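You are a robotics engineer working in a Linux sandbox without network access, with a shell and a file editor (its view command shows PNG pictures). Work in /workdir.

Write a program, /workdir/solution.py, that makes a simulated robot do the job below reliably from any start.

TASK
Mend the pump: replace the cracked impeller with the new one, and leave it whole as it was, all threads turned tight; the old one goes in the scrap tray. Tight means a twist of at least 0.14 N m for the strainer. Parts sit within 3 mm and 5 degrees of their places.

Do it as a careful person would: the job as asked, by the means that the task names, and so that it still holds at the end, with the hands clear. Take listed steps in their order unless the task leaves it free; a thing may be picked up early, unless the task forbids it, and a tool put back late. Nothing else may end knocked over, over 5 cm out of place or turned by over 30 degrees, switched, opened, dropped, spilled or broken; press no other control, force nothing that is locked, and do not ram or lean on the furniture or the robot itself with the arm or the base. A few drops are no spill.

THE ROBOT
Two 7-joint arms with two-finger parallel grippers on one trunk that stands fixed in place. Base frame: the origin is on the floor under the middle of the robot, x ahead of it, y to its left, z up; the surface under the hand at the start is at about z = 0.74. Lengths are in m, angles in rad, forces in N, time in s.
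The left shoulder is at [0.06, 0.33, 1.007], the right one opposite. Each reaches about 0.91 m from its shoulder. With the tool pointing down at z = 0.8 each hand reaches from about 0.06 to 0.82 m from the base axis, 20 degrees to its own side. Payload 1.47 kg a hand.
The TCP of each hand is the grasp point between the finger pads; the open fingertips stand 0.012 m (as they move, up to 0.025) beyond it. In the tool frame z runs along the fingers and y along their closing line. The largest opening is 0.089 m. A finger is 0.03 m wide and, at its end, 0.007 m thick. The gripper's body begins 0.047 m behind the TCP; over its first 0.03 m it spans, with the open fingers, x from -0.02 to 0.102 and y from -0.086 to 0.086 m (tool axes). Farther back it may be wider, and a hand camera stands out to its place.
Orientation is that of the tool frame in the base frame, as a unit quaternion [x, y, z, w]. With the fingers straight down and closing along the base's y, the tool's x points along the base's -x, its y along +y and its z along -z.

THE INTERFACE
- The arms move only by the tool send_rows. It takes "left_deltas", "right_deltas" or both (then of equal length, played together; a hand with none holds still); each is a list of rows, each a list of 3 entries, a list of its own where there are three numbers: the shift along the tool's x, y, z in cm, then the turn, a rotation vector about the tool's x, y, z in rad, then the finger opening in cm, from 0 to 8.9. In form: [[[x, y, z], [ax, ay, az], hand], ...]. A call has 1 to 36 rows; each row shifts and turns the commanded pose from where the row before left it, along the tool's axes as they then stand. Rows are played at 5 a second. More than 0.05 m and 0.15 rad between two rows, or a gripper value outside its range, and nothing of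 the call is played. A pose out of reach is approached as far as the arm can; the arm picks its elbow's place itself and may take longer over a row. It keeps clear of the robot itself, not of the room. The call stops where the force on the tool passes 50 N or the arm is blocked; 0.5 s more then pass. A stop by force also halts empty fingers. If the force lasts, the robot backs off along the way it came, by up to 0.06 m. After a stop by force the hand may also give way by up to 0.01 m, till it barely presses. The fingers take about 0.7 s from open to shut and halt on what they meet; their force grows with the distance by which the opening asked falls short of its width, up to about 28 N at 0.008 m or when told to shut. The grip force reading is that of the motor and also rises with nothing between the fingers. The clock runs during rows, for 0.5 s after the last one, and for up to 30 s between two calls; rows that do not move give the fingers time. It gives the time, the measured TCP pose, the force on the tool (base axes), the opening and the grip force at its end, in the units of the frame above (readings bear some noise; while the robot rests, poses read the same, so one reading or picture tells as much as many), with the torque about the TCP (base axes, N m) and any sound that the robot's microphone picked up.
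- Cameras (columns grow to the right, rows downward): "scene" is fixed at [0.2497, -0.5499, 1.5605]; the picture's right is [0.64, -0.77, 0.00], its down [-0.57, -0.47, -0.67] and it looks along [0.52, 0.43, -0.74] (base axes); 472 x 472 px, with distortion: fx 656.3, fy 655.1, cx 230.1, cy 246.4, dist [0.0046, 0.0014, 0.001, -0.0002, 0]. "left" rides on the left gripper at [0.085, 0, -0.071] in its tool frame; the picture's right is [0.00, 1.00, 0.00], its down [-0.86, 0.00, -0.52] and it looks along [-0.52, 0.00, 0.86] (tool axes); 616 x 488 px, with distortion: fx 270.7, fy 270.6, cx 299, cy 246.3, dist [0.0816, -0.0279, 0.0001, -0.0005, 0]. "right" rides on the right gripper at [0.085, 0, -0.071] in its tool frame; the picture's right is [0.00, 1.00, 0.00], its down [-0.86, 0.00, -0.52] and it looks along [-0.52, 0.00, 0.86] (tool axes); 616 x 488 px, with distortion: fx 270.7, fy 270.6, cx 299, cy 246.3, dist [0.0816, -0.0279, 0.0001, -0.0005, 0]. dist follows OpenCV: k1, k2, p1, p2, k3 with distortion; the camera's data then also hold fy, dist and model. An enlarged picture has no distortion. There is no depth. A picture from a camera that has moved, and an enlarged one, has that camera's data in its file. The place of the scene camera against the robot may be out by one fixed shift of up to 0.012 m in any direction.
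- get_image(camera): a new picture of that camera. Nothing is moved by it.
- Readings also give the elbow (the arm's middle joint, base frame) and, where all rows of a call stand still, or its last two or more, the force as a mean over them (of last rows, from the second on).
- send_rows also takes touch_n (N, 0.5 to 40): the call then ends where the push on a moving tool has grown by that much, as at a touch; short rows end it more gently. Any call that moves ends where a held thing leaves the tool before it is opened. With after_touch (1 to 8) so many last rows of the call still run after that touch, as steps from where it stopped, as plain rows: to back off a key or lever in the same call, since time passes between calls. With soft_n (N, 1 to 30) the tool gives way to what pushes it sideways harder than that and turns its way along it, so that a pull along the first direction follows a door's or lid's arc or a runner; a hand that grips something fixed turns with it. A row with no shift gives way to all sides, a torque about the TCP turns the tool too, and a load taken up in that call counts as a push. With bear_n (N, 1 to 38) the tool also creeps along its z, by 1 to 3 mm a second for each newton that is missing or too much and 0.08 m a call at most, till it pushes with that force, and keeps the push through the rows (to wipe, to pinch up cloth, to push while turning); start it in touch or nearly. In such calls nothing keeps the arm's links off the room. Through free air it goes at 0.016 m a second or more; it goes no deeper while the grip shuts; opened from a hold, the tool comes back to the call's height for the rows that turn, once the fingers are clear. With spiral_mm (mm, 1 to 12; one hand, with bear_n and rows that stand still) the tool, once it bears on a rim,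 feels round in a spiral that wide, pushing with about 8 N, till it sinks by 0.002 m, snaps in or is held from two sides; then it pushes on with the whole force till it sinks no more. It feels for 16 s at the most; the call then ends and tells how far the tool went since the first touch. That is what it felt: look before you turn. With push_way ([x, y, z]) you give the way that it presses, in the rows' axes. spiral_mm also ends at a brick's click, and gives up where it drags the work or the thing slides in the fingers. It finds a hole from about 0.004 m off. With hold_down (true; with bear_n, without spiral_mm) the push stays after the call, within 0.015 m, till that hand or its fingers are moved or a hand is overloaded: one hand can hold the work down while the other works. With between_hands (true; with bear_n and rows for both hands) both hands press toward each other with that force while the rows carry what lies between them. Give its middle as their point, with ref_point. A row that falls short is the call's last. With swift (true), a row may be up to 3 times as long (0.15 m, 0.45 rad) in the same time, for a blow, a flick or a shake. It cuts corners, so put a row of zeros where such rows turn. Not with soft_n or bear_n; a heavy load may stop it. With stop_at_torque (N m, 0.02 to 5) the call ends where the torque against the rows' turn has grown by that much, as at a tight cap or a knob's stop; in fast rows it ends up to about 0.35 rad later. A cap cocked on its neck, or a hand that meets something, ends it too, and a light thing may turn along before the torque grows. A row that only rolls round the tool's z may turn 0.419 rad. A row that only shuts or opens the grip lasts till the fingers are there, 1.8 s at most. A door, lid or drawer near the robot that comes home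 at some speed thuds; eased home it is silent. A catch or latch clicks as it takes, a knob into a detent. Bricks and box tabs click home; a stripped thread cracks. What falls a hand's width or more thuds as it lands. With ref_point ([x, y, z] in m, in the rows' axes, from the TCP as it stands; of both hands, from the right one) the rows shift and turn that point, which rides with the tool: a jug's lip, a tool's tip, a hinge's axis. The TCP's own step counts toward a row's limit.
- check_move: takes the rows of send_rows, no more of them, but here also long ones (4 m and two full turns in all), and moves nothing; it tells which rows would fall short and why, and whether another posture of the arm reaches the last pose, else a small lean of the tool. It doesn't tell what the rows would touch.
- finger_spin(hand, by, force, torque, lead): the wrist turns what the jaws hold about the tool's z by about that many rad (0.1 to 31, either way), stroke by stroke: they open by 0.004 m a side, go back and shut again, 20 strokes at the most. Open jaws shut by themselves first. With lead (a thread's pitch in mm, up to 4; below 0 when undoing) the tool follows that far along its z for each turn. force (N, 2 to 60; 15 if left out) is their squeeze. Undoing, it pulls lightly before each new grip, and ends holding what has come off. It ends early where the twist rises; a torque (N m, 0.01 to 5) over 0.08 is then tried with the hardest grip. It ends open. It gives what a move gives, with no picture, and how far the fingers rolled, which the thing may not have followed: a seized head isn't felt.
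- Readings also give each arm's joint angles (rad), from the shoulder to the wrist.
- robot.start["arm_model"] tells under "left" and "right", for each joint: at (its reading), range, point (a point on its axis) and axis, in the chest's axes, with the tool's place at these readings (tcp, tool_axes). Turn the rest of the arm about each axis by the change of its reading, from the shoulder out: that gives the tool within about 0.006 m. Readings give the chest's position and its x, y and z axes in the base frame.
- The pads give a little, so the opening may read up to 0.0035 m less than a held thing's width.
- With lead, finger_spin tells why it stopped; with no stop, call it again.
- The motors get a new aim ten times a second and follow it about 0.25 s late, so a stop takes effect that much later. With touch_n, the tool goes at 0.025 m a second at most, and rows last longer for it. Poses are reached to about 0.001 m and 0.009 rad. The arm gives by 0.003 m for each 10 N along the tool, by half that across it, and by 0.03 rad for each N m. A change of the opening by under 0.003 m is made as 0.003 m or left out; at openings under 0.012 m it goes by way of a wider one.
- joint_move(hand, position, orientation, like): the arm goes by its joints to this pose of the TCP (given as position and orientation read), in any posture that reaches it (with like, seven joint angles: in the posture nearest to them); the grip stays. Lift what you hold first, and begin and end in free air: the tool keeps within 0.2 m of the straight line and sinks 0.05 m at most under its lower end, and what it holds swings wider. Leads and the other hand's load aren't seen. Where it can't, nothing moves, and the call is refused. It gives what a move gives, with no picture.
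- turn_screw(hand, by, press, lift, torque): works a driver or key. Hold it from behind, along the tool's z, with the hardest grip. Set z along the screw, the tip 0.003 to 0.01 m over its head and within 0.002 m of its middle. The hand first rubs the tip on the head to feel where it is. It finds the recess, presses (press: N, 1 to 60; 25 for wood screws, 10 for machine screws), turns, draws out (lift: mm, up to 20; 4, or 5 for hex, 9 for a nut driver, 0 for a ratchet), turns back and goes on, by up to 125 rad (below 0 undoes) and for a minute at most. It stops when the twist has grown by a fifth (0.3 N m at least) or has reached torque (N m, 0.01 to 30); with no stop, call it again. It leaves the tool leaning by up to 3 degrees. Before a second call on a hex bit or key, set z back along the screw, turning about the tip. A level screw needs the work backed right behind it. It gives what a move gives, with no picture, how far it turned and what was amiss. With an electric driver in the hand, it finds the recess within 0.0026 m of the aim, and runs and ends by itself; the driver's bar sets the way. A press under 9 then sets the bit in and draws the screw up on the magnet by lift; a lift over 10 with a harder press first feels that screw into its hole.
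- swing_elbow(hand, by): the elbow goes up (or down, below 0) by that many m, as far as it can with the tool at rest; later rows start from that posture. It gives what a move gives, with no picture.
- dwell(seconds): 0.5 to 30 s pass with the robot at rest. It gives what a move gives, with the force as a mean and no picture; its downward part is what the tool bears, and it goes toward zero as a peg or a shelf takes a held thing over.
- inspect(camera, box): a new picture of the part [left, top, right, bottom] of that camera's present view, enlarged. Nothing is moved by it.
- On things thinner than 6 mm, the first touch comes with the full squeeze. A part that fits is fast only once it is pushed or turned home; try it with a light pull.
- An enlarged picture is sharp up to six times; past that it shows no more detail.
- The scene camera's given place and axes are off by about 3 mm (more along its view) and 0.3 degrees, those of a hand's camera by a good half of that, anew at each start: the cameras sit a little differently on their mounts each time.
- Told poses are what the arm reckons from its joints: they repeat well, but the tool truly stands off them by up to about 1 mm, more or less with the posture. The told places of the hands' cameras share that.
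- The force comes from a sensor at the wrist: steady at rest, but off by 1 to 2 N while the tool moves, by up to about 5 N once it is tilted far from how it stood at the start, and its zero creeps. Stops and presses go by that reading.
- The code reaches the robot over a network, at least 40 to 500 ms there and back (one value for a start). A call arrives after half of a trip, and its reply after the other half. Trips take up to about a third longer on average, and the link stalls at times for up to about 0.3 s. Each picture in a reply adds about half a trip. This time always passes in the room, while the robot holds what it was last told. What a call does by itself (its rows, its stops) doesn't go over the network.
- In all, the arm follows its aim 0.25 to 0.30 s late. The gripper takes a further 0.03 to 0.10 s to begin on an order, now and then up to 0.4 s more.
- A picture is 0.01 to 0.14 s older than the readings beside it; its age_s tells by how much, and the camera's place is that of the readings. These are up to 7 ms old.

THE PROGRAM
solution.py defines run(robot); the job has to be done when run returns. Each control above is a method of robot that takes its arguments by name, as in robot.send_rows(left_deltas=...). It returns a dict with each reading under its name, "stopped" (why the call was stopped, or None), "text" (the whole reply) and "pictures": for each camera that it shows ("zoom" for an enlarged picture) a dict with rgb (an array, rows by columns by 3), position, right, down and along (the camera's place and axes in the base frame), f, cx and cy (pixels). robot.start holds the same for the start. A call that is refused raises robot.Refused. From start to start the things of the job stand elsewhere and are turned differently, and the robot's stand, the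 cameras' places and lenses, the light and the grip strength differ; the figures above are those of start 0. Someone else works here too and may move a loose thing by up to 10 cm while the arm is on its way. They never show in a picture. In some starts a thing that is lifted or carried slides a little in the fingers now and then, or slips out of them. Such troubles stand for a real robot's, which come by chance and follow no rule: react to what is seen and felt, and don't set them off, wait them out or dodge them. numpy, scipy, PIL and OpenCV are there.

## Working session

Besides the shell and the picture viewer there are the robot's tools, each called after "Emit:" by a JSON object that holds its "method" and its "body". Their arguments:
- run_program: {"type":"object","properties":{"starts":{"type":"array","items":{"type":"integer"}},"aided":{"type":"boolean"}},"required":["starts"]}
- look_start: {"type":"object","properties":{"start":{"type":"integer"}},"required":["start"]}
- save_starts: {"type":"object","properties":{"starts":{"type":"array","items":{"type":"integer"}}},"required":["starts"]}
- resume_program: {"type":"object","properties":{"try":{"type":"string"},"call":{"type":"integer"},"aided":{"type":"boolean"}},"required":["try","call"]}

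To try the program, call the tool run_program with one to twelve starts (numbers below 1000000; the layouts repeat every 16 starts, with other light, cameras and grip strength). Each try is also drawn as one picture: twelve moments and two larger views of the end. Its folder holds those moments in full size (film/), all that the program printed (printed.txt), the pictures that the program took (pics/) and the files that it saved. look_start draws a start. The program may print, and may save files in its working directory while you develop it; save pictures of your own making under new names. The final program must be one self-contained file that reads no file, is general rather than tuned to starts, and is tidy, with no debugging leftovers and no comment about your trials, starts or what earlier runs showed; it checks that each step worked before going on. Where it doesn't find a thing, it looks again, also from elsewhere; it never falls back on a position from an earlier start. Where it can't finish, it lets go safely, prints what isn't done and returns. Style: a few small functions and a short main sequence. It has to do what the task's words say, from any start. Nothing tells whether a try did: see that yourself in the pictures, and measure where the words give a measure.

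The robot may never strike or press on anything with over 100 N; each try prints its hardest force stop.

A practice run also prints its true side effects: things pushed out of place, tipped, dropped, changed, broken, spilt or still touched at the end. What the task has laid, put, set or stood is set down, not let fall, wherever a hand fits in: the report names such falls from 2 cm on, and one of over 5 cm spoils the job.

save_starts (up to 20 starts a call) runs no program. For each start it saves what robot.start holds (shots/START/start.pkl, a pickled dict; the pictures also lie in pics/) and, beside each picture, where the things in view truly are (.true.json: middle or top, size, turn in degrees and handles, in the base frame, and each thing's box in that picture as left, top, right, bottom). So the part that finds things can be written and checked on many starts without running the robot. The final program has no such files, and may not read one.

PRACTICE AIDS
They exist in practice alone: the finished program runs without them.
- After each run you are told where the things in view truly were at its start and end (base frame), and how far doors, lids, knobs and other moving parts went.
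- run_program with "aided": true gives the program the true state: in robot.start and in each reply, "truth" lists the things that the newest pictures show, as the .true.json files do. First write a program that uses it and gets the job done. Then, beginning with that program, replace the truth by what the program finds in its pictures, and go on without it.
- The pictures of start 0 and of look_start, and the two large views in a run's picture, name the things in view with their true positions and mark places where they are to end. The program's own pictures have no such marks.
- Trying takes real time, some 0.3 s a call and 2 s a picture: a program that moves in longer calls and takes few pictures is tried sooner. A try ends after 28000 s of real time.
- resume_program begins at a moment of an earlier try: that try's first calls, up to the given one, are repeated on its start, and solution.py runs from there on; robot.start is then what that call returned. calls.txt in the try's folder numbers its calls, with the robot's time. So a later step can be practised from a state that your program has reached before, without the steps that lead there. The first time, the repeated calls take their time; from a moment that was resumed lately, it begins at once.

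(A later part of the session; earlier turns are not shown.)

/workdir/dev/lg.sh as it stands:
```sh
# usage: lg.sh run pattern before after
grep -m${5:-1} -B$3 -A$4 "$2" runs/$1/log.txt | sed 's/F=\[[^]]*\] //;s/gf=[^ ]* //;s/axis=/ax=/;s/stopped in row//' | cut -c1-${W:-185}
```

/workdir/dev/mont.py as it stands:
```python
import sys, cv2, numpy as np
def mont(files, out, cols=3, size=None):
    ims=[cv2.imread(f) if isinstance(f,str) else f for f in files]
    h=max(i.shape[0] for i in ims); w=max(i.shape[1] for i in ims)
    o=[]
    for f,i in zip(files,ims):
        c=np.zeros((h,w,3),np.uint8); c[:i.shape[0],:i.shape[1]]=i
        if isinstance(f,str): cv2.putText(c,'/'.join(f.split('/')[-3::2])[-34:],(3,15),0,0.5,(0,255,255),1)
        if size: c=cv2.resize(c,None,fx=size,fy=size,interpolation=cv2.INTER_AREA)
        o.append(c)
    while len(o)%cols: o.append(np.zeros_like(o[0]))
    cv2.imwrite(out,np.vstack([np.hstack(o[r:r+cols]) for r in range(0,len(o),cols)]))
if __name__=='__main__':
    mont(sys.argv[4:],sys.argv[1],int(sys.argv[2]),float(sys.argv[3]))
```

```bash
cd /workdir && cat dev/shim.py; ls runs | tail -12; ls runs/015_start35 | head -80; cat runs/015_start35/printed.txt | head -40
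```

```text
# ======== development shim ========
import pickle, sys, traceback, json
np.set_printoptions(precision=4, suppress=True, linewidth=200)
_log = open('log.txt', 'w')
_truth = {}
def _w(*a): print(*a, file=_log, flush=True)
_print = print
def print(*a, **k):
    _print(*a, **k)
    if 'file' not in k: _print('PRINT', *a, file=_log, flush=True)
class _Spy:
    def __init__(s, r): s._r = r; s.start = r.start; s.Refused = r.Refused; s.n = 0; s.t=0
    def __getattr__(s, name):
        def f(**k):
            r = getattr(s._r, name)(**k); s.n += 1; s.t=r.get('time',s.t)
            st = [x.name for x in traceback.extract_stack()[:-1]]; st = '>'.join([x for x in st[len(st)-st[::-1].index('run'):] if x not in ('send','follow','<lambda>','<genexpr>','bring','travel','_dropping','set_opening','wait','is_seated')])
            if name in ('send_rows', 'finger_spin', 'joint_move'):
                h = k.get('hand') or ('left' if 'left_deltas' in k else 'right')
                R = Rotation.from_quat(r[h+'_orientation']).as_matrix()
                ex = {a: b for a, b in r.items() if a not in ('text','truth','pictures','time','stopped') and not a.startswith(('left_','right_','chest','stopped')) and 'joints allow' not in a}
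                _w(f"#{s.n} t={r['time']:.0f} {st} {h[0]} p={np.array(r[h+'_position'])} yaw={np.degrees(yaw_of(R)):.0f} tilt={np.degrees(np.arccos(min(1,-R[2,2]))):.1f} F={np.array(r[h+'_wrist_force'])} op={r[h+'_opening']} gf={r[h+'_gripper_force']} q={np.round(r[h+'_joint angles'],1)}", ('STOP '+r['stopped'][:110]) if r['stopped'] else '', ex or '')
            if 'pictures' in r and r['pictures']: _state['n']=s.n
            for t in r.get('truth', []):
                if t['name']=='leaflet': continue
                if 'centre' in t:
                    o = _truth.get(t['name']); _truth[t['name']] = t
                    if o is None or o['centre'] != t['centre'] or o['tilt'] != t['tilt'] or o['yaw'] != t['yaw']:
                        _w(f"    truth #{s.n} {t['name']} {t['centre']} yaw={t['yaw']} tilt={t['tilt']} z={t['foot_top_z']}")
            return r
        return f
_state={'n':0,'k':0}
_fit = fit
def fit(view, part, guesses, spread, *a, **k):
    p = _fit(view, part, guesses, spread, *a, **k); t = _truth.get(part.name); _state['k']+=1
    _w(f"    fit{_state['k']} #{_state['n']} {part.name} {p.centre} axis={p.axis.round(2)} score={p.score:.2f}", f"err={(p.centre-t['centre'])*1e3} tilt={t['tilt']}" if t else '')
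    im = np.ascontiguousarray(view.picture['rgb'][:, :, ::-1]).copy()
    for u in view.project(outline(p, part, view.eye)[0]): cv2.circle(im, tuple(np.clip(u,-999,2000).round().astype(int)), 1, (0, 255, 0), -1)
    cv2.putText(im, f"#{_state['n']} {part.name} {p.score:.2f}", (5, 40), 0, 0.8, (0, 255, 255), 2)
    cv2.imwrite(f"fit{_state['k']:02d}.jpg", im)
    pickle.dump(dict(picture={a:b for a,b in view.picture.items()}, table=view.table_rgb, eye=view.eye, clear=np.packbits(view.clear>0), part=part.name, guesses=[(g.centre,g.axis) for g in guesses], spread=spread, truth=t, found=(p.centre,p.axis,p.score)), open(f"fit{_state['k']:02d}.pkl", 'wb'))
    return p
_run = run
def run(robot):
    try: _run(_Spy(robot))
    except Exception: _w(traceback.format_exc()); raise
014_start34
014_start35
014_start36
014_start37
015_start33
015_start34
015_start35
015_start36
015_start38
015_start39
015_start40
015_start41
calls.txt
film
film.png
fit01.jpg
fit01.pkl
fit02.jpg
fit02.pkl
fit03.jpg
fit03.pkl
fit04.jpg
fit04.pkl
fit05.jpg
fit05.pkl
fit06.jpg
fit06.pkl
fit07.jpg
fit07.pkl
fit08.jpg
fit08.pkl
fit09.jpg
fit09.pkl
fit10.jpg
fit10.pkl
fit100.jpg
fit100.pkl
fit101.jpg
fit101.pkl
fit102.jpg
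fit102.pkl
fit103.jpg
fit103.pkl
fit104.jpg
fit104.pkl
fit105.jpg
fit105.pkl
fit106.jpg
fit106.pkl
fit107.jpg
fit107.pkl
fit108.jpg
fit108.pkl
fit109.jpg
fit109.pkl
fit11.jpg
fit11.pkl
fit110.jpg
fit110.pkl
fit111.jpg
fit111.pkl
fit112.jpg
fit112.pkl
fit113.jpg
fit113.pkl
fit114.jpg
fit114.pkl
fit115.jpg
fit115.pkl
fit116.jpg
fit116.pkl
fit117.jpg
fit117.pkl
fit118.jpg
fit118.pkl
fit119.jpg
fit119.pkl
fit12.jpg
fit12.pkl
fit120.jpg
fit120.pkl
fit121.jpg
fit121.pkl
fit122.jpg
fit122.pkl
fit123.jpg
fit123.pkl
fit124.jpg
fit124.pkl
fit125.jpg
fit125.pkl
fit126.jpg
the pump cover slipped out of the fingers; trying again
the cracked impeller slipped out of the fingers; trying again
the cracked impeller is not where it was thought to be; trying again
the cracked impeller is not where it was thought to be; trying again
the cracked impeller is not where it was thought to be; trying again
the cracked impeller is not where it was thought to be; trying again
the cracked impeller is not where it was thought to be; trying again
the cracked impeller is not where it was thought to be; trying again
the cracked impeller is not where it was thought to be; trying again
the cracked impeller has slid in the fingers
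the cracked impeller is not where it was thought to be; trying again
the cracked impeller is not where it was thought to be; trying again
the cracked impeller is not where it was thought to be; trying again
the cracked impeller is not where it was thought to be; trying again
the cracked impeller is not where it was thought to be; trying again
Stopped, as the cracked impeller could not be put in its place. Not done: scrap the cracked impeller, fit the new impeller, put the cover back, screw the strainer on.
```

```bash
cd /workdir && W=170 sh dev/lg.sh 015_start35 "cracked impeller slipped" 8 48
```

```text
    truth #88 cracked impeller [0.5, 0.091, 0.792] yaw=-71.0 tilt=0 z=[0.78, 0.803]
    fit19 #90 cracked impeller [0.5015 0.0909 0.7938] ax=[0.01 0.   1.  ] score=0.65 err=[ 1.4618 -0.1314  1.8161] tilt=0
    fit20 #90 cracked impeller [0.5018 0.0911 0.7932] ax=[ 0.04 -0.02  1.  ] score=0.63 err=[1.7633 0.0743 1.1647] tilt=0
#91 t=263 throw_out>scrap>cross l p=[0.6863 0.1604 0.8217] yaw=13 tilt=0.3 op=0.0248 q=[ 0.4  0.8 -0.1  1.4  0.1  1.  -2.7]  
    truth #91 cracked impeller [0.705, 0.171, 0.757] yaw=-36.0 tilt=129 z=[0.736, 0.778]
INJECTED DROP
#92 t=264 throw_out>scrap>cross l p=[0.686  0.1608 0.8212] yaw=13 tilt=0.3 op=0.0 q=[ 0.4  0.8 -0.1  1.4  0.1  1.  -2.7]  
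    truth #92 cracked impeller [0.705, 0.173, 0.757] yaw=-35.0 tilt=128 z=[0.736, 0.777]
PRINT the cracked impeller slipped out of the fingers; trying again
#93 t=266 throw_out>find>viewpoints>rise l p=[0.6858 0.1598 0.9592] yaw=13 tilt=0.3 op=0.0 q=[ 0.4  0.7 -0.2  1.1  0.1  1.4 -2.7]  
    fit21 #97 cracked impeller [0.8282 0.4048 0.7528] ax=[ 0.27 -0.68 -0.68] score=0.35 err=[123.2483 231.842   -4.2123] tilt=128
    fit22 #98 cracked impeller [ 0.4962 -0.1605  0.7528] ax=[-0.75 -0.31 -0.58] score=0.27 err=[-208.8382 -333.5081   -4.1929] tilt=128
    fit23 #99 cracked impeller [ 0.5561 -0.6241  0.7549] ax=[-0.79  0.   -0.61] score=0.52 err=[-148.9076 -797.1202   -2.1073] tilt=128
    fit24 #100 cracked impeller [ 0.4919 -0.1767  0.7545] ax=[-0.38 -0.65 -0.66] score=0.26 err=[-213.0713 -349.6506   -2.5412] tilt=128
    fit25 #101 cracked impeller [ 0.598 -0.583  0.753] ax=[-0.    0.84 -0.55] score=0.43 err=[-106.9559 -756.0332   -3.9625] tilt=128
    fit26 #102 cracked impeller [0.901  0.4601 0.7515] ax=[ 0.19 -0.64 -0.74] score=0.56 err=[195.9902 287.125   -5.4983] tilt=128
    fit27 #103 cracked impeller [ 0.5662 -0.524   0.7522] ax=[ 0.28 -0.75 -0.6 ] score=0.12 err=[-138.8359 -697.       -4.7616] tilt=128
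#104 t=284 throw_out>find>cross l p=[0.2993 0.3584 1.1198] yaw=36 tilt=0.4 op=0.0 q=[ 0.3 -0.8 -0.2  2.2 -0.2  1.7 -2.4]  
#105 t=293 throw_out>find>cross r p=[0.7457 0.2495 1.0614] yaw=163 tilt=69.8 op=0.0601 q=[ 0.6  1.2  0.3  0.6 -0.5  0.2  1.2]  
#106 t=295 throw_out>find>cross r p=[0.7484 0.2538 1.0639] yaw=162 tilt=70.1 op=0.0601 q=[ 0.6  1.3  0.4  0.4 -0.5  0.2  1.2]  {'right hand out of reach, approached as fa
#107 t=296 throw_out>find>viewpoints>cross>rise r p=[0.7467 0.2524 1.0711] yaw=162 tilt=86.1 op=0.0601 q=[ 0.7  1.4  0.2  0.4 -0.1 -0.1  0.9]  {'right hand out of reach, 
    fit28 #111 cracked impeller [0.3321 0.1007 0.7377] ax=[ 0.67 -0.28 -0.69] score=0.17 err=[-372.8584  -72.312   -19.3152] tilt=128
    fit29 #112 cracked impeller [ 0.4997 -0.1781  0.7532] ax=[-0.27 -0.81 -0.52] score=0.26 err=[-205.2554 -351.1093   -3.7747] tilt=128
    fit30 #113 cracked impeller [1.1156 0.2673 0.7532] ax=[ 0.63 -0.52 -0.58] score=0.28 err=[410.5627  94.268   -3.7718] tilt=128
    fit31 #114 cracked impeller [0.6317 0.1367 0.7511] ax=[-0.8  -0.19 -0.56] score=0.45 err=[-73.3027 -36.277   -5.9014] tilt=128
    fit32 #115 cracked impeller [0.465  0.4775 0.7558] ax=[ 0.82  0.15 -0.56] score=0.19 err=[-239.9795  304.5119   -1.2159] tilt=128
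    fit33 #116 cracked impeller [0.4695 0.4736 0.7532] ax=[ 0.1   0.01 -1.  ] score=0.05 err=[-235.4981  300.6103   -3.7586] tilt=128
    fit34 #117 cracked impeller [0.5438 0.0121 0.7511] ax=[-0.85 -0.05 -0.52] score=0.23 err=[-161.1919 -160.8834   -5.8805] tilt=128
#118 t=311 throw_out>find>viewpoints>cross>rise r p=[0.7459 0.2515 1.0718] yaw=163 tilt=87.2 op=0.0601 q=[ 0.7  1.4  0.2  0.3 -0.  -0.1  0.8]  {'right hand out of reach, 
#119 t=316 throw_out>find>viewpoints>cross r p=[ 0.5781 -0.1807  1.0588] yaw=152 tilt=0.2 op=0.0601 q=[ 0.1  0.2  0.3  1.5 -0.1  1.4  0.8]  
    truth #121 call barrel [0.57, -0.52, 0.776] yaw=-90.0 tilt=0 z=[0.74, 0.812]
    fit35 #123 cracked impeller [0.3333 0.0961 0.7254] ax=[ 0.52 -0.25 -0.82] score=0.19 err=[-371.7046  -76.8762  -31.6144] tilt=128
    fit36 #124 cracked impeller [ 0.5956 -0.4497  0.7434] ax=[-0.43 -0.53 -0.73] score=0.50 err=[-109.3729 -622.6667  -13.6072] tilt=128
    fit37 #125 cracked impeller [ 0.4917 -0.1876  0.7527] ax=[ 0.06  0.04 -1.  ] score=0.23 err=[-213.3015 -360.5732   -4.296 ] tilt=128
    fit38 #126 cracked impeller [0.47   0.4615 0.7517] ax=[-0.48  0.47 -0.74] score=0.18 err=[-234.9621  288.5241   -5.2854] tilt=128
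    fit39 #127 cracked impeller [ 0.5192 -0.1655  0.7457] ax=[ 0.14  0.03 -0.99] score=0.28 err=[-185.8489 -338.4778  -11.2651] tilt=128
    fit40 #128 cracked impeller [ 0.6197 -0.1109  0.7528] ax=[-0.09  0.8  -0.59] score=0.12 err=[ -85.2838 -283.9084   -4.1901] tilt=128
    fit41 #129 cracked impeller [ 0.6688 -0.0543  0.853 ] ax=[-0.36 -0.62 -0.7 ] score=0.41 err=[ -36.1923 -227.307    95.9541] tilt=128
#130 t=334 throw_out>find>cross r p=[ 0.5981 -0.4437  0.927 ] yaw=51 tilt=0.1 op=0.0601 q=[-0.1  0.3 -0.1  1.8  0.   1.1  2. ]  
    fit42 #132 cracked impeller [ 0.5991 -0.4417  0.7559] ax=[0.05 0.04 1.  ] score=0.46 err=[-105.8791 -614.6926   -1.0852] tilt=128
#133 t=344 throw_out>pick>approach>visit>cross r p=[ 0.5999 -0.4409  0.9234] yaw=-74 tilt=0.1 op=0.0387 q=[-0.5  0.3  0.4  1.8 -0.1  1.1 -2. ]  
#134 t=350 throw_out>pick>approach>visit>feel r p=[ 0.6001 -0.4406  0.8052] yaw=-75 tilt=0.2 op=0.0387 q=[-0.5  0.5  0.3  1.9 -0.2  0.8 -1.9]  
    fit43 #136 cracked impeller [ 0.6009 -0.4448  0.754 ] ax=[-0.02  0.15  0.99] score=0.39 err=[-104.1434 -617.7541   -3.0381] tilt=128
PRINT the cracked impeller is not where it was thought to be; trying again
#137 t=354 throw_out>find>viewpoints>rise r p=[ 0.5984 -0.4402  0.9596] yaw=-75 tilt=0.2 op=0.0387 q=[-0.5  0.3  0.4  1.7 -0.1  1.2 -2. ]  
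    fit44 #141 cracked impeller [ 0.6004 -0.444   0.7504] ax=[-0.03  0.11  0.99] score=0.60 err=[-104.569  -617.0226   -6.5914] tilt=128
    fit45 #142 cracked impeller [0.3228 0.0988 0.7404] ax=[-0.35 -0.66 -0.66] score=0.14 err=[-382.2385  -74.2094  -16.5962] tilt=128
    fit46 #143 cracked impeller [ 0.6647 -0.5341  0.7421] ax=[ 0.03  0.84 -0.54] score=0.23 err=[ -40.3091 -707.147   -14.9245] tilt=128
    fit47 #144 cracked impeller [ 0.5698 -0.5135  0.7428] ax=[ 0.    0.06 -1.  ] score=0.24 err=[-135.2179 -686.4773  -14.1612] tilt=128
    fit48 #145 cracked impeller [1.1153 0.2678 0.753 ] ax=[ 0.62 -0.51 -0.6 ] score=0.26 err=[410.2994  94.8333  -4.0215] tilt=128
    fit49 #146 cracked impeller [ 0.8876 -0.5401  0.7529] ax=[-0.74 -0.32 -0.59] score=0.40 err=[ 182.5995 -713.0644   -4.0645] tilt=128
    fit50 #147 cracked impeller [ 0.889  -0.541   0.7506] ax=[-0.73 -0.29 -0.62] score=0.35 err=[ 184.0108 -714.013    -6.3884] tilt=128
#148 t=368 throw_out>find>cross r p=[ 0.6012 -0.4442  0.9576] yaw=-144 tilt=0.2 op=0.0387 q=[-0.4  0.3  0.2  1.7 -0.1  1.2 -0.8]  
    fit51 #150 cracked impeller [ 0.5983 -0.4425  0.7542] ax=[0.09 0.08 0.99] score=0.53 err=[-106.6904 -615.4728   -2.799 ] tilt=128
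#151 t=372 throw_out>pick>approach>visit>cross r p=[ 0.5975 -0.4431  0.9559] yaw=-98 tilt=0.2 op=0.0387 q=[-0.5  0.3  0.3  1.7 -0.1  1.1 -1.6]  
#152 t=379 throw_out>pick>approach>visit>feel r p=[ 0.5976 -0.4427  0.8036] yaw=-98 tilt=0.3 op=0.0387 q=[-0.5  0.5  0.3  1.9 -0.2  0.8 -1.5]  
    fit52 #154 cracked impeller [ 0.6058 -0.4363  0.7606] ax=[ 0.52 -0.54 -0.66] score=0.50 err=[ -99.2388 -609.3487    3.6047] tilt=128
```

```bash
cd /workdir && ls runs/015_start35/pics | sed -n 1,200p | grep png | tr '\n' ' ' | cut -c1-1500; sed -n 90,100p runs/015_start35/calls.txt | cut -c1-160
```

```text
000_left.png 000_right.png 000_scene.png 003_left.png 004_right.png 005_scene.png 006_zoom.png 011_right.png 012_zoom.png 015_right.png 016_zoom.png 020_right.png 021_zoom.png 022_left.png 023_right.png 024_scene.png 028_right.png 029_zoom.png 038_right.png 039_zoom.png 047_right.png 048_zoom.png 052_right.png 053_zoom.png 058_right.png 059_zoom.png 065_left.png 066_right.png 067_scene.png 068_zoom.png 073_left.png 074_zoom.png 080_right.png 081_zoom.png 086_right.png 087_zoom.png 093_right.png 094_zoom.png 100_left.png 101_zoom.png 106_left.png 107_zoom.png 111_left.png 112_right.png 113_scene.png 114_zoom.png 115_zoom.png 116_zoom.png 117_zoom.png 118_zoom.png 119_zoom.png 120_zoom.png 126_left.png 127_right.png 128_scene.png 129_zoom.png 130_zoom.png 131_zoom.png 132_zoom.png 133_zoom.png 134_zoom.png 135_zoom.png 139_left.png 140_right.png 141_scene.png 142_zoom.png 143_zoom.png 144_zoom.png 145_zoom.png 146_zoom.png 147_zoom.png 148_zoom.png 151_right.png 152_zoom.png 155_right.png 156_zoom.png 159_left.png 160_right.png 161_scene.png 162_zoom.png 163_zoom.png 164_zoom.png 165_zoom.png 166_zoom.png 167_zoom.png 168_zoom.png 170_right.png 171_zoom.png 175_right.png 176_zoom.png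 180_right.png 181_zoom.png 186_right.png 187_zoom.png 189_left.png 190_right.png 191_scene.png 192_zoom.png 193_zoom.png 194_zoom.png 
90 257.6 s inspect
91 262.7 s send_rows
92 263.7 s send_rows
93 265.7 s send_rows
94 265.8 s get_image
95 266.0 s get_image
96 266.3 s get_image
97 267.0 s inspect
98 268.6 s inspect
99 270.6 s inspect
100 272.5 s inspect
```

```bash
cd /workdir && R=runs/015_start35/pics; python3 dev/mont.py dev/m.png 3 1.0 $R/111_left.png $R/112_right.png $R/113_scene.png $R/126_left.png $R/127_right.png $R/128_scene.png
```

```text
(no output)
```

View /workdir/dev/m.png

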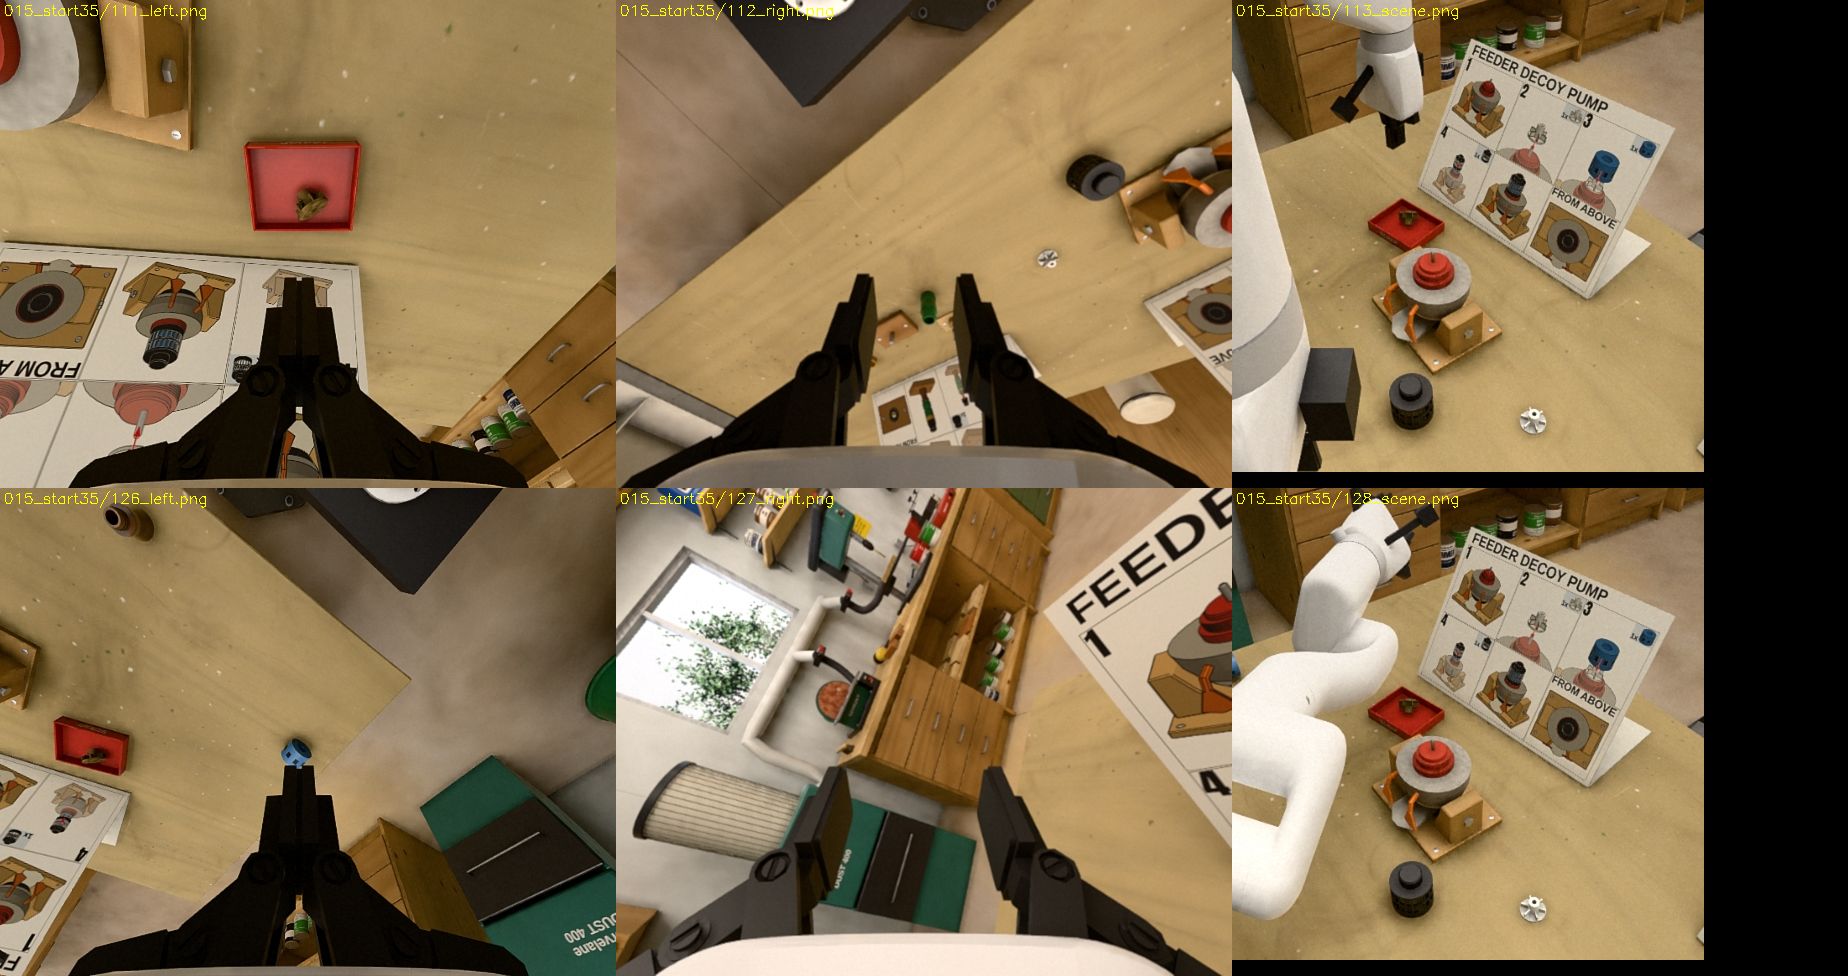

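```bash
cd /workdir && cat runs/015_start41/printed.txt; grep -n "INJECTED" runs/015_start41/log.txt; W=150 sh dev/lg.sh 015_start41 "INJECTED" 4 70 | grep -v "^    truth.*call\|^--" | cut -c1-130
```

```text
the strainer slipped out of the fingers; trying again
Stopped, as the strainer was not found. Not done: take off the strainer, take off the cover, scrap the cracked impeller, fit the new impeller, put the cover back, screw the strainer on.
40:INJECTED DROP
    truth #34 strainer [0.62, -0.04, 0.942] yaw=-50.0 tilt=1 z=[0.908, 0.975]
#35 t=167 take_off>set_aside>cross r p=[ 0.5071 -0.1473  0.8451] yaw=-5 tilt=0.3 op=0.0685 q=[-0.2  0.3  0.6  2.2 -0.2  0.8 -2.5] 
    truth #35 strainer [0.578, -0.21, 0.772] yaw=123.0 tilt=101 z=[0.726, 0.818]
INJECTED DROP
#36 t=169 take_off>set_aside>cross r p=[ 0.5072 -0.1472  0.8452] yaw=-5 tilt=0.3 op=0.0 q=[-0.2  0.3  0.6  2.2 -0.2  0.8 -2.5]  
    truth #36 strainer [0.747, -0.531, 0.769] yaw=134.0 tilt=90 z=[0.728, 0.809]
PRINT the strainer slipped out of the fingers; trying again
#37 t=171 take_off>find>viewpoints>rise r p=[ 0.5067 -0.1482  0.9596] yaw=-5 tilt=0.2 op=0.0 q=[-0.2  0.1  0.6  2.  -0.   1.1 -2.6
    truth #39 reed set [0.66, -0.51, 0.775] yaw=-90.0 tilt=0 z=[0.747, 0.803]
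    fit9 #41 strainer [ 0.6    -0.438   0.7706] ax=[-0.52  0.85 -0.04] score=0.13 err=[-146.9874   92.9767    1.5615] tilt=90
    fit10 #42 strainer [ 0.6008 -0.439   0.7696] ax=[-0.54  0.84 -0.05] score=0.12 err=[-146.2281   92.0085    0.6433] tilt=90
    fit11 #43 strainer [ 0.6008 -0.4396  0.7686] ax=[-0.53  0.85 -0.04] score=0.12 err=[-146.1808   91.366    -0.4133] tilt=90
    fit12 #44 strainer [ 0.6011 -0.44    0.7686] ax=[-0.54  0.84 -0.05] score=0.12 err=[-145.8925   90.9876   -0.4204] tilt=90
    fit13 #45 strainer [ 0.6003 -0.4385  0.7698] ax=[-0.53  0.85 -0.03] score=0.13 err=[-146.7002   92.5438    0.8015] tilt=90
    fit14 #46 strainer [ 0.5996 -0.4374  0.7708] ax=[-0.52  0.85 -0.03] score=0.13 err=[-147.3633   93.5619    1.8252] tilt=90
    fit15 #47 strainer [0.6696 0.2273 0.7686] ax=[-0.12 -0.99 -0.06] score=0.27 err=[-77.438  758.3046  -0.4298] tilt=90
#48 t=200 take_off>find>viewpoints>cross>rise r p=[ 0.5067 -0.1481  0.9963] yaw=-5 tilt=0.3 op=0.0 q=[-0.2  0.   0.6  1.9 -0.   1.
#49 t=203 take_off>find>viewpoints>cross r p=[ 0.4402 -0.04    1.061 ] yaw=-14 tilt=0.4 op=0.0 q=[-0.1 -0.   0.7  1.8  0.   1.4 -2
    fit16 #53 strainer [0.7505 0.4516 0.767 ] ax=[ 0.87 -0.5   0.  ] score=0.40 err=[  3.492  982.5834  -1.9531] tilt=90
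    fit17 #54 strainer [ 0.5888 -0.444   0.7629] ax=[-0.04  1.   -0.  ] score=0.12 err=[-158.1995   86.9839   -6.0569] tilt=90
    fit18 #55 strainer [ 0.5867 -0.4365  0.7681] ax=[-0.14  0.98  0.13] score=0.12 err=[-160.3464   94.5161   -0.9443] tilt=90
    fit19 #56 strainer [ 0.5856 -0.4336  0.7701] ax=[-0.16  0.97  0.19] score=0.12 err=[-161.4486   97.3932    1.0631] tilt=90
    fit20 #57 strainer [ 0.5868 -0.4368  0.769 ] ax=[-0.12  0.99  0.12] score=0.12 err=[-160.2006   94.2424    0.0291] tilt=90
    fit21 #58 strainer [ 0.5936 -0.4504  0.7572] ax=[-0.09  1.   -0.  ] score=0.13 err=[-153.3565   80.5639  -11.7667] tilt=90
    fit22 #59 strainer [ 0.5862 -0.4354  0.7692] ax=[-0.15  0.98  0.15] score=0.13 err=[-160.7539   95.5933    0.1821] tilt=90
#60 t=240 take_off>find>viewpoints>cross r p=[ 0.579  -0.1803  1.0593] yaw=153 tilt=0.3 op=0.0 q=[-0.1  0.2  0.4  1.5 -0.1  1.4  0
    fit23 #64 strainer [ 0.5567 -0.466   0.7733] ax=[-0.05  0.02  1.  ] score=0.16 err=[-190.3091   65.042     4.348 ] tilt=90
    fit24 #65 strainer [ 0.5552 -0.4649  0.772 ] ax=[-0.01  0.02  1.  ] score=0.16 err=[-191.7968   66.1208    2.9648] tilt=90
    fit25 #66 strainer [ 0.556  -0.4666  0.7748] ax=[-0.07  0.03  1.  ] score=0.16 err=[-191.0095   64.3903    5.7567] tilt=90
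    fit26 #67 strainer [ 0.5568 -0.4661  0.7726] ax=[-0.04  0.03  1.  ] score=0.16 err=[-190.1843   64.9261    3.556 ] tilt=90
    fit27 #68 strainer [ 0.549  -0.4687  0.7827] ax=[-0.04  0.03  1.  ] score=0.17 err=[-198.0324   62.2721   13.6915] tilt=90
    fit28 #69 strainer [ 0.5554 -0.4651  0.7718] ax=[-0.01  0.02  1.  ] score=0.16 err=[-191.6126   65.9177    2.7623] tilt=90
    fit29 #70 strainer [ 0.5551 -0.4672  0.7752] ax=[-0.05  0.04  1.  ] score=0.16 err=[-191.8868   63.8433    6.1807] tilt=90
#71 t=276 take_off>find>viewpoints>cross r p=[ 0.5196 -0.3398  1.0595] yaw=-30 tilt=0.2 op=0.0 q=[-0.3 -0.1  0.3  1.8  0.   1.4 -2
    fit30 #75 strainer [ 0.5567 -0.4661  0.7741] ax=[-0.07  0.02  1.  ] score=0.17 err=[-190.3153   64.8797    5.0815] tilt=90
    fit31 #76 strainer [ 0.5568 -0.4665  0.7728] ax=[-0.05  0.04  1.  ] score=0.17 err=[-190.2388   64.4581    3.8206] tilt=90
    fit32 #77 strainer [ 0.5565 -0.4664  0.773 ] ax=[-0.05  0.04  1.  ] score=0.16 err=[-190.4974   64.5965    3.9504] tilt=90
    fit33 #78 strainer [ 0.556  -0.4657  0.7735] ax=[-0.05  0.01  1.  ] score=0.16 err=[-190.9886   65.2999    4.536 ] tilt=90
    fit34 #79 strainer [ 0.5542 -0.4669  0.7765] ax=[-0.05  0.03  1.  ] score=0.16 err=[-192.8284   64.0832    7.4606] tilt=90
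    fit35 #80 strainer [ 0.5561 -0.4664  0.7737] ax=[-0.05  0.03  1.  ] score=0.16 err=[-190.8876   64.5608    4.65  ] tilt=90
    fit36 #81 strainer [ 0.8959 -0.1023  0.7689] ax=[ 0.51 -0.86 -0.02] score=0.37 err=[148.9255 428.7336  -0.1021] tilt=90
#82 t=311 take_off>find>viewpoints>cross r p=[ 0.3699 -0.1398  1.0593] yaw=-146 tilt=0.5 op=0.0 q=[-0.3 -0.5  0.7  2.1  0.3  1.4 -
    fit37 #86 strainer [ 0.5559 -0.4663  0.7737] ax=[-0.04  0.03  1.  ] score=0.16 err=[-191.0975   64.6975    4.7173] tilt=90
    fit38 #87 strainer [ 0.5568 -0.4661  0.7726] ax=[-0.04  0.03  1.  ] score=0.16 err=[-190.2025   64.8709    3.6236] tilt=90
    fit39 #88 strainer [ 0.5563 -0.4649  0.7728] ax=[-0.03 -0.01  1.  ] score=0.15 err=[-190.6789   66.1169    3.7567] tilt=90
    fit40 #89 strainer [0.6235 0.2664 0.7689] ax=[-0.86  0.51  0.02] score=0.31 err=[-123.4616  797.3766   -0.0713] tilt=90
    fit41 #90 strainer [ 0.5581 -0.4657  0.7716] ax=[-0.05  0.03  1.  ] score=0.16 err=[-188.8571   65.2816    2.6369] tilt=90
    fit42 #91 strainer [ 0.5545 -0.4659  0.7747] ax=[-0.03  0.01  1.  ] score=0.15 err=[-192.4866   65.0516    5.6798] tilt=90
    fit43 #92 strainer [ 0.5573 -0.4662  0.7731] ax=[-0.06  0.03  1.  ] score=0.16 err=[-189.7419   64.7818    4.0597] tilt=90
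#93 t=340 take_off>find>viewpoints>cross r p=[ 0.3001 -0.3607  1.119 ] yaw=-36 tilt=0.3 op=0.0 q=[ 0.1 -0.8 -0.1  2.2 -0.1  1.7 -2
#94 t=345 take_off>find>viewpoints>cross l p=[ 0.4397 -0.0401  1.0587] yaw=7 tilt=0.4 op=0.0887 q=[ 0.8  0.2 -0.   1.6  0.   1.4 -
    fit44 #98 strainer [ 0.5553 -0.4666  0.7748] ax=[-0.05  0.03  1.  ] score=0.16 err=[-191.6537   64.357     5.7689] tilt=90
    fit45 #99 strainer [ 0.5544 -0.4663  0.7754] ax=[-0.03  0.01  1.  ] score=0.16 err=[-192.6027   64.6783    6.3776] tilt=90
    fit46 #100 strainer [ 0.5567 -0.4654  0.7726] ax=[-0.03  0.01  1.  ] score=0.15 err=[-190.341    65.5606    3.6369] tilt=90
    fit47 #101 strainer [ 0.5557 -0.4663  0.7743] ax=[-0.05  0.02  1.  ] score=0.17 err=[-191.2623   64.6742    5.2808] tilt=90
    fit48 #102 strainer [ 0.5565 -0.4658  0.7741] ax=[-0.07  0.01  1.  ] score=0.16 err=[-190.4883   65.2139    5.1416] tilt=90
    fit49 #103 strainer [ 0.5556 -0.4649  0.7727] ax=[-0.03  0.01  1.  ] score=0.14 err=[-191.4181   66.1236    3.7082] tilt=90
    fit50 #104 strainer [ 0.5558 -0.4664  0.7738] ax=[-0.04  0.03  1.  ] score=0.16 err=[-191.1689   64.639     4.8197] tilt=90
#105 t=376 take_off>find>viewpoints>cross l p=[0.5804 0.1007 1.0601] yaw=-160 tilt=0.3 op=0.0887 q=[ 0.8  0.3 -0.5  1.4  0.2  1.5 
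    fit51 #109 strainer [ 0.5552 -0.4662  0.7744] ax=[-0.04  0.02  1.  ] score=0.15 err=[-191.7576   64.821     5.3961] tilt=90
    fit52 #110 strainer [ 0.5565 -0.4652  0.7733] ax=[-0.05 -0.    1.  ] score=0.16 err=[-190.5393   65.8313    4.3354] tilt=90
    fit53 #111 strainer [ 0.5533 -0.4677  0.7775] ax=[-0.05  0.03  1.  ] score=0.16 err=[-193.7186   63.3295    8.5219] tilt=90
    fit54 #112 strainer [ 0.5544 -0.4672  0.7757] ax=[-0.03  0.03  1.  ] score=0.16 err=[-192.6372   63.8362    6.6906] tilt=90
    fit55 #113 strainer [ 0.5548 -0.4654  0.7748] ax=[-0.04 -0.    1.  ] score=0.15 err=[-192.1887   65.621     5.8041] tilt=90
    fit56 #114 strainer [ 0.5566 -0.4659  0.7727] ax=[-0.04  0.03  1.  ] score=0.16 err=[-190.3688   65.0573    3.7344] tilt=90
    fit57 #115 strainer [ 0.577  -0.0286  0.766 ] ax=[ 0.81 -0.58  0.01] score=0.37 err=[-170.0111  502.386    -2.9965] tilt=90
#116 t=410 take_off>find>viewpoints>cross l p=[0.5195 0.2607 1.0607] yaw=19 tilt=0.1 op=0.0887 q=[ 0.5 -0.1 -0.3  1.8 -0.   1.4 -2
    fit58 #120 strainer [ 0.5565 -0.466   0.773 ] ax=[-0.04  0.02  1.  ] score=0.16 err=[-190.5217   65.02      3.9672] tilt=90
    fit59 #121 strainer [ 0.5556 -0.4652  0.7744] ax=[-0.04 -0.01  1.  ] score=0.15 err=[-191.447    65.7747    5.3882] tilt=90
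    fit60 #122 strainer [ 0.5556 -0.4669  0.7752] ax=[-0.07  0.03  1.  ] score=0.16 err=[-191.3773   64.108     6.2138] tilt=90
    fit61 #123 strainer [ 0.5557 -0.4656  0.7745] ax=[-0.05  0.    1.  ] score=0.16 err=[-191.3005   65.445     5.5394] tilt=90
    fit62 #124 strainer [ 0.5552 -0.4645  0.7734] ax=[-0.02 -0.02  1.  ] score=0.14 err=[-191.842    66.483     4.4311] tilt=90
    fit63 #125 strainer [ 0.5541 -0.4658  0.7761] ax=[-0.04 -0.    1.  ] score=0.15 err=[-192.9098   65.1546    7.0592] tilt=90
    fit64 #126 strainer [ 0.5559 -0.4667  0.7746] ax=[-0.05  0.03  1.  ] score=0.16 err=[-191.0858   64.2526    5.5556] tilt=90
```

```bash
cd /workdir && cat runs/015_start36/printed.txt; W=165 sh dev/lg.sh 015_start36 "fingers met something" 16 32 | grep -v "^    truth.*call\|^--"
```

```text
the pump cover slipped out of the fingers; trying again
the cracked impeller slipped out of the fingers; trying again
the fingers met something on their way down to the cracked impeller; trying again
the fingers met something on their way down to the cracked impeller; trying again
the fingers met something on their way down to the cracked impeller; trying again
the fingers met something on their way down to the cracked impeller; trying again
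the cracked impeller slipped out of the fingers; trying again
the new impeller slipped out of the fingers; trying again
the new impeller slipped out of the fingers; trying again
the new impeller is not where it was thought to be; trying again
The pump is mended.
    fit17 #70 cracked impeller [ 0.6701 -0.1402  0.9181] ax=[0.03 0.   1.  ] score=0.63 err=[ 0.1191  0.8049 -0.9235] tilt=1
#71 t=233 throw_out>scrap>cross r p=[ 0.6819 -0.0115  0.8737] yaw=-93 tilt=4.9 op=0.0248 q=[ 0.3  0.9  0.3  1.1 -0.2  1.1 -1. ]  
    truth #71 cracked impeller [0.805, -0.091, 0.751] yaw=-169.0 tilt=0 z=[0.74, 0.763]
INJECTED DROP
#72 t=235 throw_out>scrap>cross r p=[ 0.6819 -0.0116  0.874 ] yaw=-93 tilt=4.9 op=0.0 q=[ 0.3  0.9  0.3  1.1 -0.2  1.1 -1. ]  
PRINT the cracked impeller slipped out of the fingers; trying again
#73 t=237 throw_out>find>viewpoints>rise r p=[ 0.6819 -0.011   0.9593] yaw=-93 tilt=4.9 op=0.0 q=[ 0.3  0.8  0.3  0.9 -0.2  1.4 -1. ]  
    fit18 #77 cracked impeller [ 0.8041 -0.0914  0.7508] ax=[ 0.01 -0.02  1.  ] score=0.71 err=[-0.921  -0.4235 -0.2059] tilt=0
#78 t=243 throw_out>find>cross>rise r p=[ 0.683  -0.0114  1.0088] yaw=-93 tilt=6.8 op=0.0605 q=[ 0.4  0.9  0.3  0.7 -0.2  1.5 -1. ]  
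#79 t=246 throw_out>find>cross r p=[ 0.8035 -0.0917  1.0692] yaw=-112 tilt=35.8 op=0.0605 q=[ 0.1  0.9  0.4  0.8  0.1  1.1 -1. ]  
    fit19 #81 cracked impeller [ 0.8029 -0.0899  0.7545] ax=[0. 0. 1.] score=0.81 err=[-2.1457  1.1427  3.4732] tilt=0
#82 t=254 throw_out>pick>approach>visit>cross r p=[ 0.8021 -0.089   1.0697] yaw=-23 tilt=34.2 op=0.0605 q=[ 0.3  0.8  0.2  0.7 -0.6  1.1 -2.2]  
#83 t=263 throw_out>pick>approach>visit>feel r p=[ 0.8019 -0.0895  0.8878] yaw=-23 tilt=27.9 op=0.0605 q=[ 0.3  1.   0.2  0.9 -0.6  0.9 -2.1]  
#84 t=267 throw_out>pick>approach>visit>feel r p=[ 0.8021 -0.0899  0.8029] yaw=-22 tilt=25.0 op=0.0605 q=[ 0.3  1.2  0.2  0.8 -0.6  0.9 -2.1]  
    fit20 #86 cracked impeller [ 0.8039 -0.0903  0.7517] ax=[-0.02  0.02  1.  ] score=0.72 err=[-1.1308  0.7095  0.7097] tilt=0
#87 t=272 throw_out>pick>feel r p=[ 0.8015 -0.0899  0.8006] yaw=-22 tilt=24.8 op=0.0605 q=[ 0.3  1.2  0.2  0.8 -0.6  0.9 -2.1] STOP  4 (right hand): the force on the
PRINT the fingers met something on their way down to the cracked impeller; trying again
#88 t=274 throw_out>find>viewpoints>rise r p=[ 0.8007 -0.0901  0.9596] yaw=-23 tilt=26.5 op=0.0605 q=[ 0.3  1.   0.2  0.7 -0.5  1.1 -2.2]  
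    fit21 #92 cracked impeller [ 0.8022 -0.089   0.7547] ax=[ 0.   -0.01  1.  ] score=0.71 err=[-2.8268  1.9941  3.6623] tilt=0
#93 t=282 throw_out>find>cross>rise r p=[ 0.8008 -0.0893  1.0663] yaw=-24 tilt=33.5 op=0.0605 q=[ 0.3  0.9  0.2  0.7 -0.6  1.1 -2.2]  
#94 t=287 throw_out>find>cross r p=[ 0.8029 -0.09    1.0676] yaw=-124 tilt=33.3 op=0.0605 q=[ 0.1  0.9  0.3  0.7  0.1  1.1 -0.7]  
    fit22 #96 cracked impeller [ 0.8026 -0.0899  0.755 ] ax=[0.01 0.   1.  ] score=0.81 err=[-2.3845  1.1103  3.9984] tilt=0
#97 t=294 throw_out>pick>approach>visit>cross r p=[ 0.8032 -0.0896  1.0682] yaw=-111 tilt=35.5 op=0.0605 q=[ 0.1  0.9  0.4  0.7  0.1  1.1 -1. ]  
#98 t=302 throw_out>pick>approach>visit>feel r p=[ 0.8031 -0.0889  0.8895] yaw=-113 tilt=28.7 op=0.0605 q=[ 0.1  1.   0.4  0.9  0.1  0.9 -1. ]  
#99 t=306 throw_out>pick>approach>visit>feel r p=[ 0.8025 -0.0892  0.8047] yaw=-114 tilt=25.5 op=0.0605 q=[ 0.1  1.2  0.3  0.7  0.1  1.  -1. ]  
    fit23 #101 cracked impeller [ 0.804  -0.091   0.7519] ax=[ 0.   -0.01  1.  ] score=0.73 err=[-0.9513  0.0082  0.8778] tilt=0
#102 t=312 throw_out>pick>feel r p=[ 0.803 -0.095  0.782] yaw=-114 tilt=25.4 op=0.0605 q=[ 0.1  1.3  0.3  0.7  0.1  0.9 -1. ] STOP  11 (right hand): the force on the
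PRINT the fingers met something on their way down to the cracked impeller; trying again
#103 t=315 throw_out>find>viewpoints>rise r p=[ 0.8031 -0.0938  0.9589] yaw=-113 tilt=28.5 op=0.0605 q=[ 0.1  1.   0.3  0.7  0.1  1.1 -1. ]  
    fit24 #107 cracked impeller [ 0.8036 -0.0903  0.7538] ax=[ 0. -0.  1.] score=0.77 err=[-1.4159  0.74    2.8128] tilt=0
#108 t=323 throw_out>find>cross>rise r p=[ 0.8035 -0.0937  1.0668] yaw=-112 tilt=34.8 op=0.0605 q=[ 0.1  0.9  0.4  0.7  0.1  1.1 -1. ]  
#109 t=325 throw_out>find>cross r p=[ 0.8038 -0.0912  1.068 ] yaw=-136 tilt=31.7 op=0.0605 q=[ 0.2  0.8  0.2  0.7  0.   1.1 -0.5]  
    fit25 #111 cracked impeller [ 0.8033 -0.0899  0.7543] ax=[0.   0.01 1.  ] score=0.81 err=[-1.7004  1.1312  3.3091] tilt=0
#112 t=336 throw_out>pick>approach>visit>feel r p=[ 0.8026 -0.0901  0.8897] yaw=-137 tilt=27.2 op=0.0605 q=[ 0.1  0.9  0.2  1.1  0.   0.7 -0.5]  
#113 t=341 throw_out>pick>approach>visit>feel r p=[ 0.8025 -0.09    0.8047] yaw=-137 tilt=25.0 op=0.0605 q=[ 0.2  1.1  0.2  1.   0.   0.7 -0.6]  
    fit26 #115 cracked impeller [ 0.8036 -0.0908  0.7518] ax=[-0.01 -0.01  1.  ] score=0.73 err=[-1.4497  0.2314  0.7657] tilt=0
#116 t=348 throw_out>pick>feel r p=[ 0.7989 -0.0946  0.7763] yaw=-137 tilt=24.8 op=0.0605 q=[ 0.1  1.1  0.2  1.1  0.   0.6 -0.6] STOP  12 (right hand): the force on 
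PRINT the fingers met something on their way down to the cracked impeller; trying again
#117 t=350 throw_out>find>viewpoints>rise r p=[ 0.7969 -0.0946  0.9596] yaw=-137 tilt=24.9 op=0.06 q=[ 0.2  0.9  0.2  0.9  0.   1.  -0.5]  
    fit27 #121 cracked impeller [ 0.8041 -0.0903  0.7549] ax=[0.01 0.01 1.  ] score=0.77 err=[-0.9205  0.7464  3.8602] tilt=0
#122 t=358 throw_out>find>cross>rise r p=[ 0.7966 -0.096   1.068 ] yaw=-136 tilt=30.2 op=0.0605 q=[ 0.2  0.8  0.2  0.8  0.   1.1 -0.5]  
#123 t=360 throw_out>find>cross r p=[ 0.8042 -0.0907  1.0693] yaw=-160 tilt=30.4 op=0.0605 q=[ 0.3  0.8  0.1  0.8 -0.   1.  -0. ]  
    fit28 #125 cracked impeller [ 0.8036 -0.0892  0.7551] ax=[0.01 0.   1.  ] score=0.82 err=[-1.4074  1.8172  4.1175] tilt=0
#126 t=367 throw_out>pick>approach>visit>cross r p=[ 0.8027 -0.0896  1.0674] yaw=-171 tilt=29.3 op=0.0605 q=[ 0.3  0.8 -0.   0.7 -0.1  1.1  0.2]  
#127 t=375 throw_out>pick>approach>visit>feel r p=[ 0.803 -0.088  0.89 ] yaw=-172 tilt=26.7 op=0.0605 q=[ 0.3  0.9 -0.   1.1 -0.1  0.7  0.2]  
#128 t=379 throw_out>pick>approach>visit>feel r p=[ 0.8036 -0.0869  0.806 ] yaw=-172 tilt=25.2 op=0.0605 q=[ 0.3  1.  -0.   1.1 -0.1  0.6  0.3]  
    fit29 #130 cracked impeller [ 0.8039 -0.0906  0.7523] ax=[-0.01 -0.    1.  ] score=0.74 err=[-1.1081  0.4056  1.2813] tilt=0
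#131 t=385 throw_out>pick>feel r p=[ 0.8005 -0.0896  0.789 ] yaw=-171 tilt=25.3 op=0.0605 q=[ 0.3  1.  -0.   1.1 -0.1  0.5  0.3] STOP  9 (right hand): the force on t
PRINT the fingers met something on their way down to the cracked impeller; trying again
```

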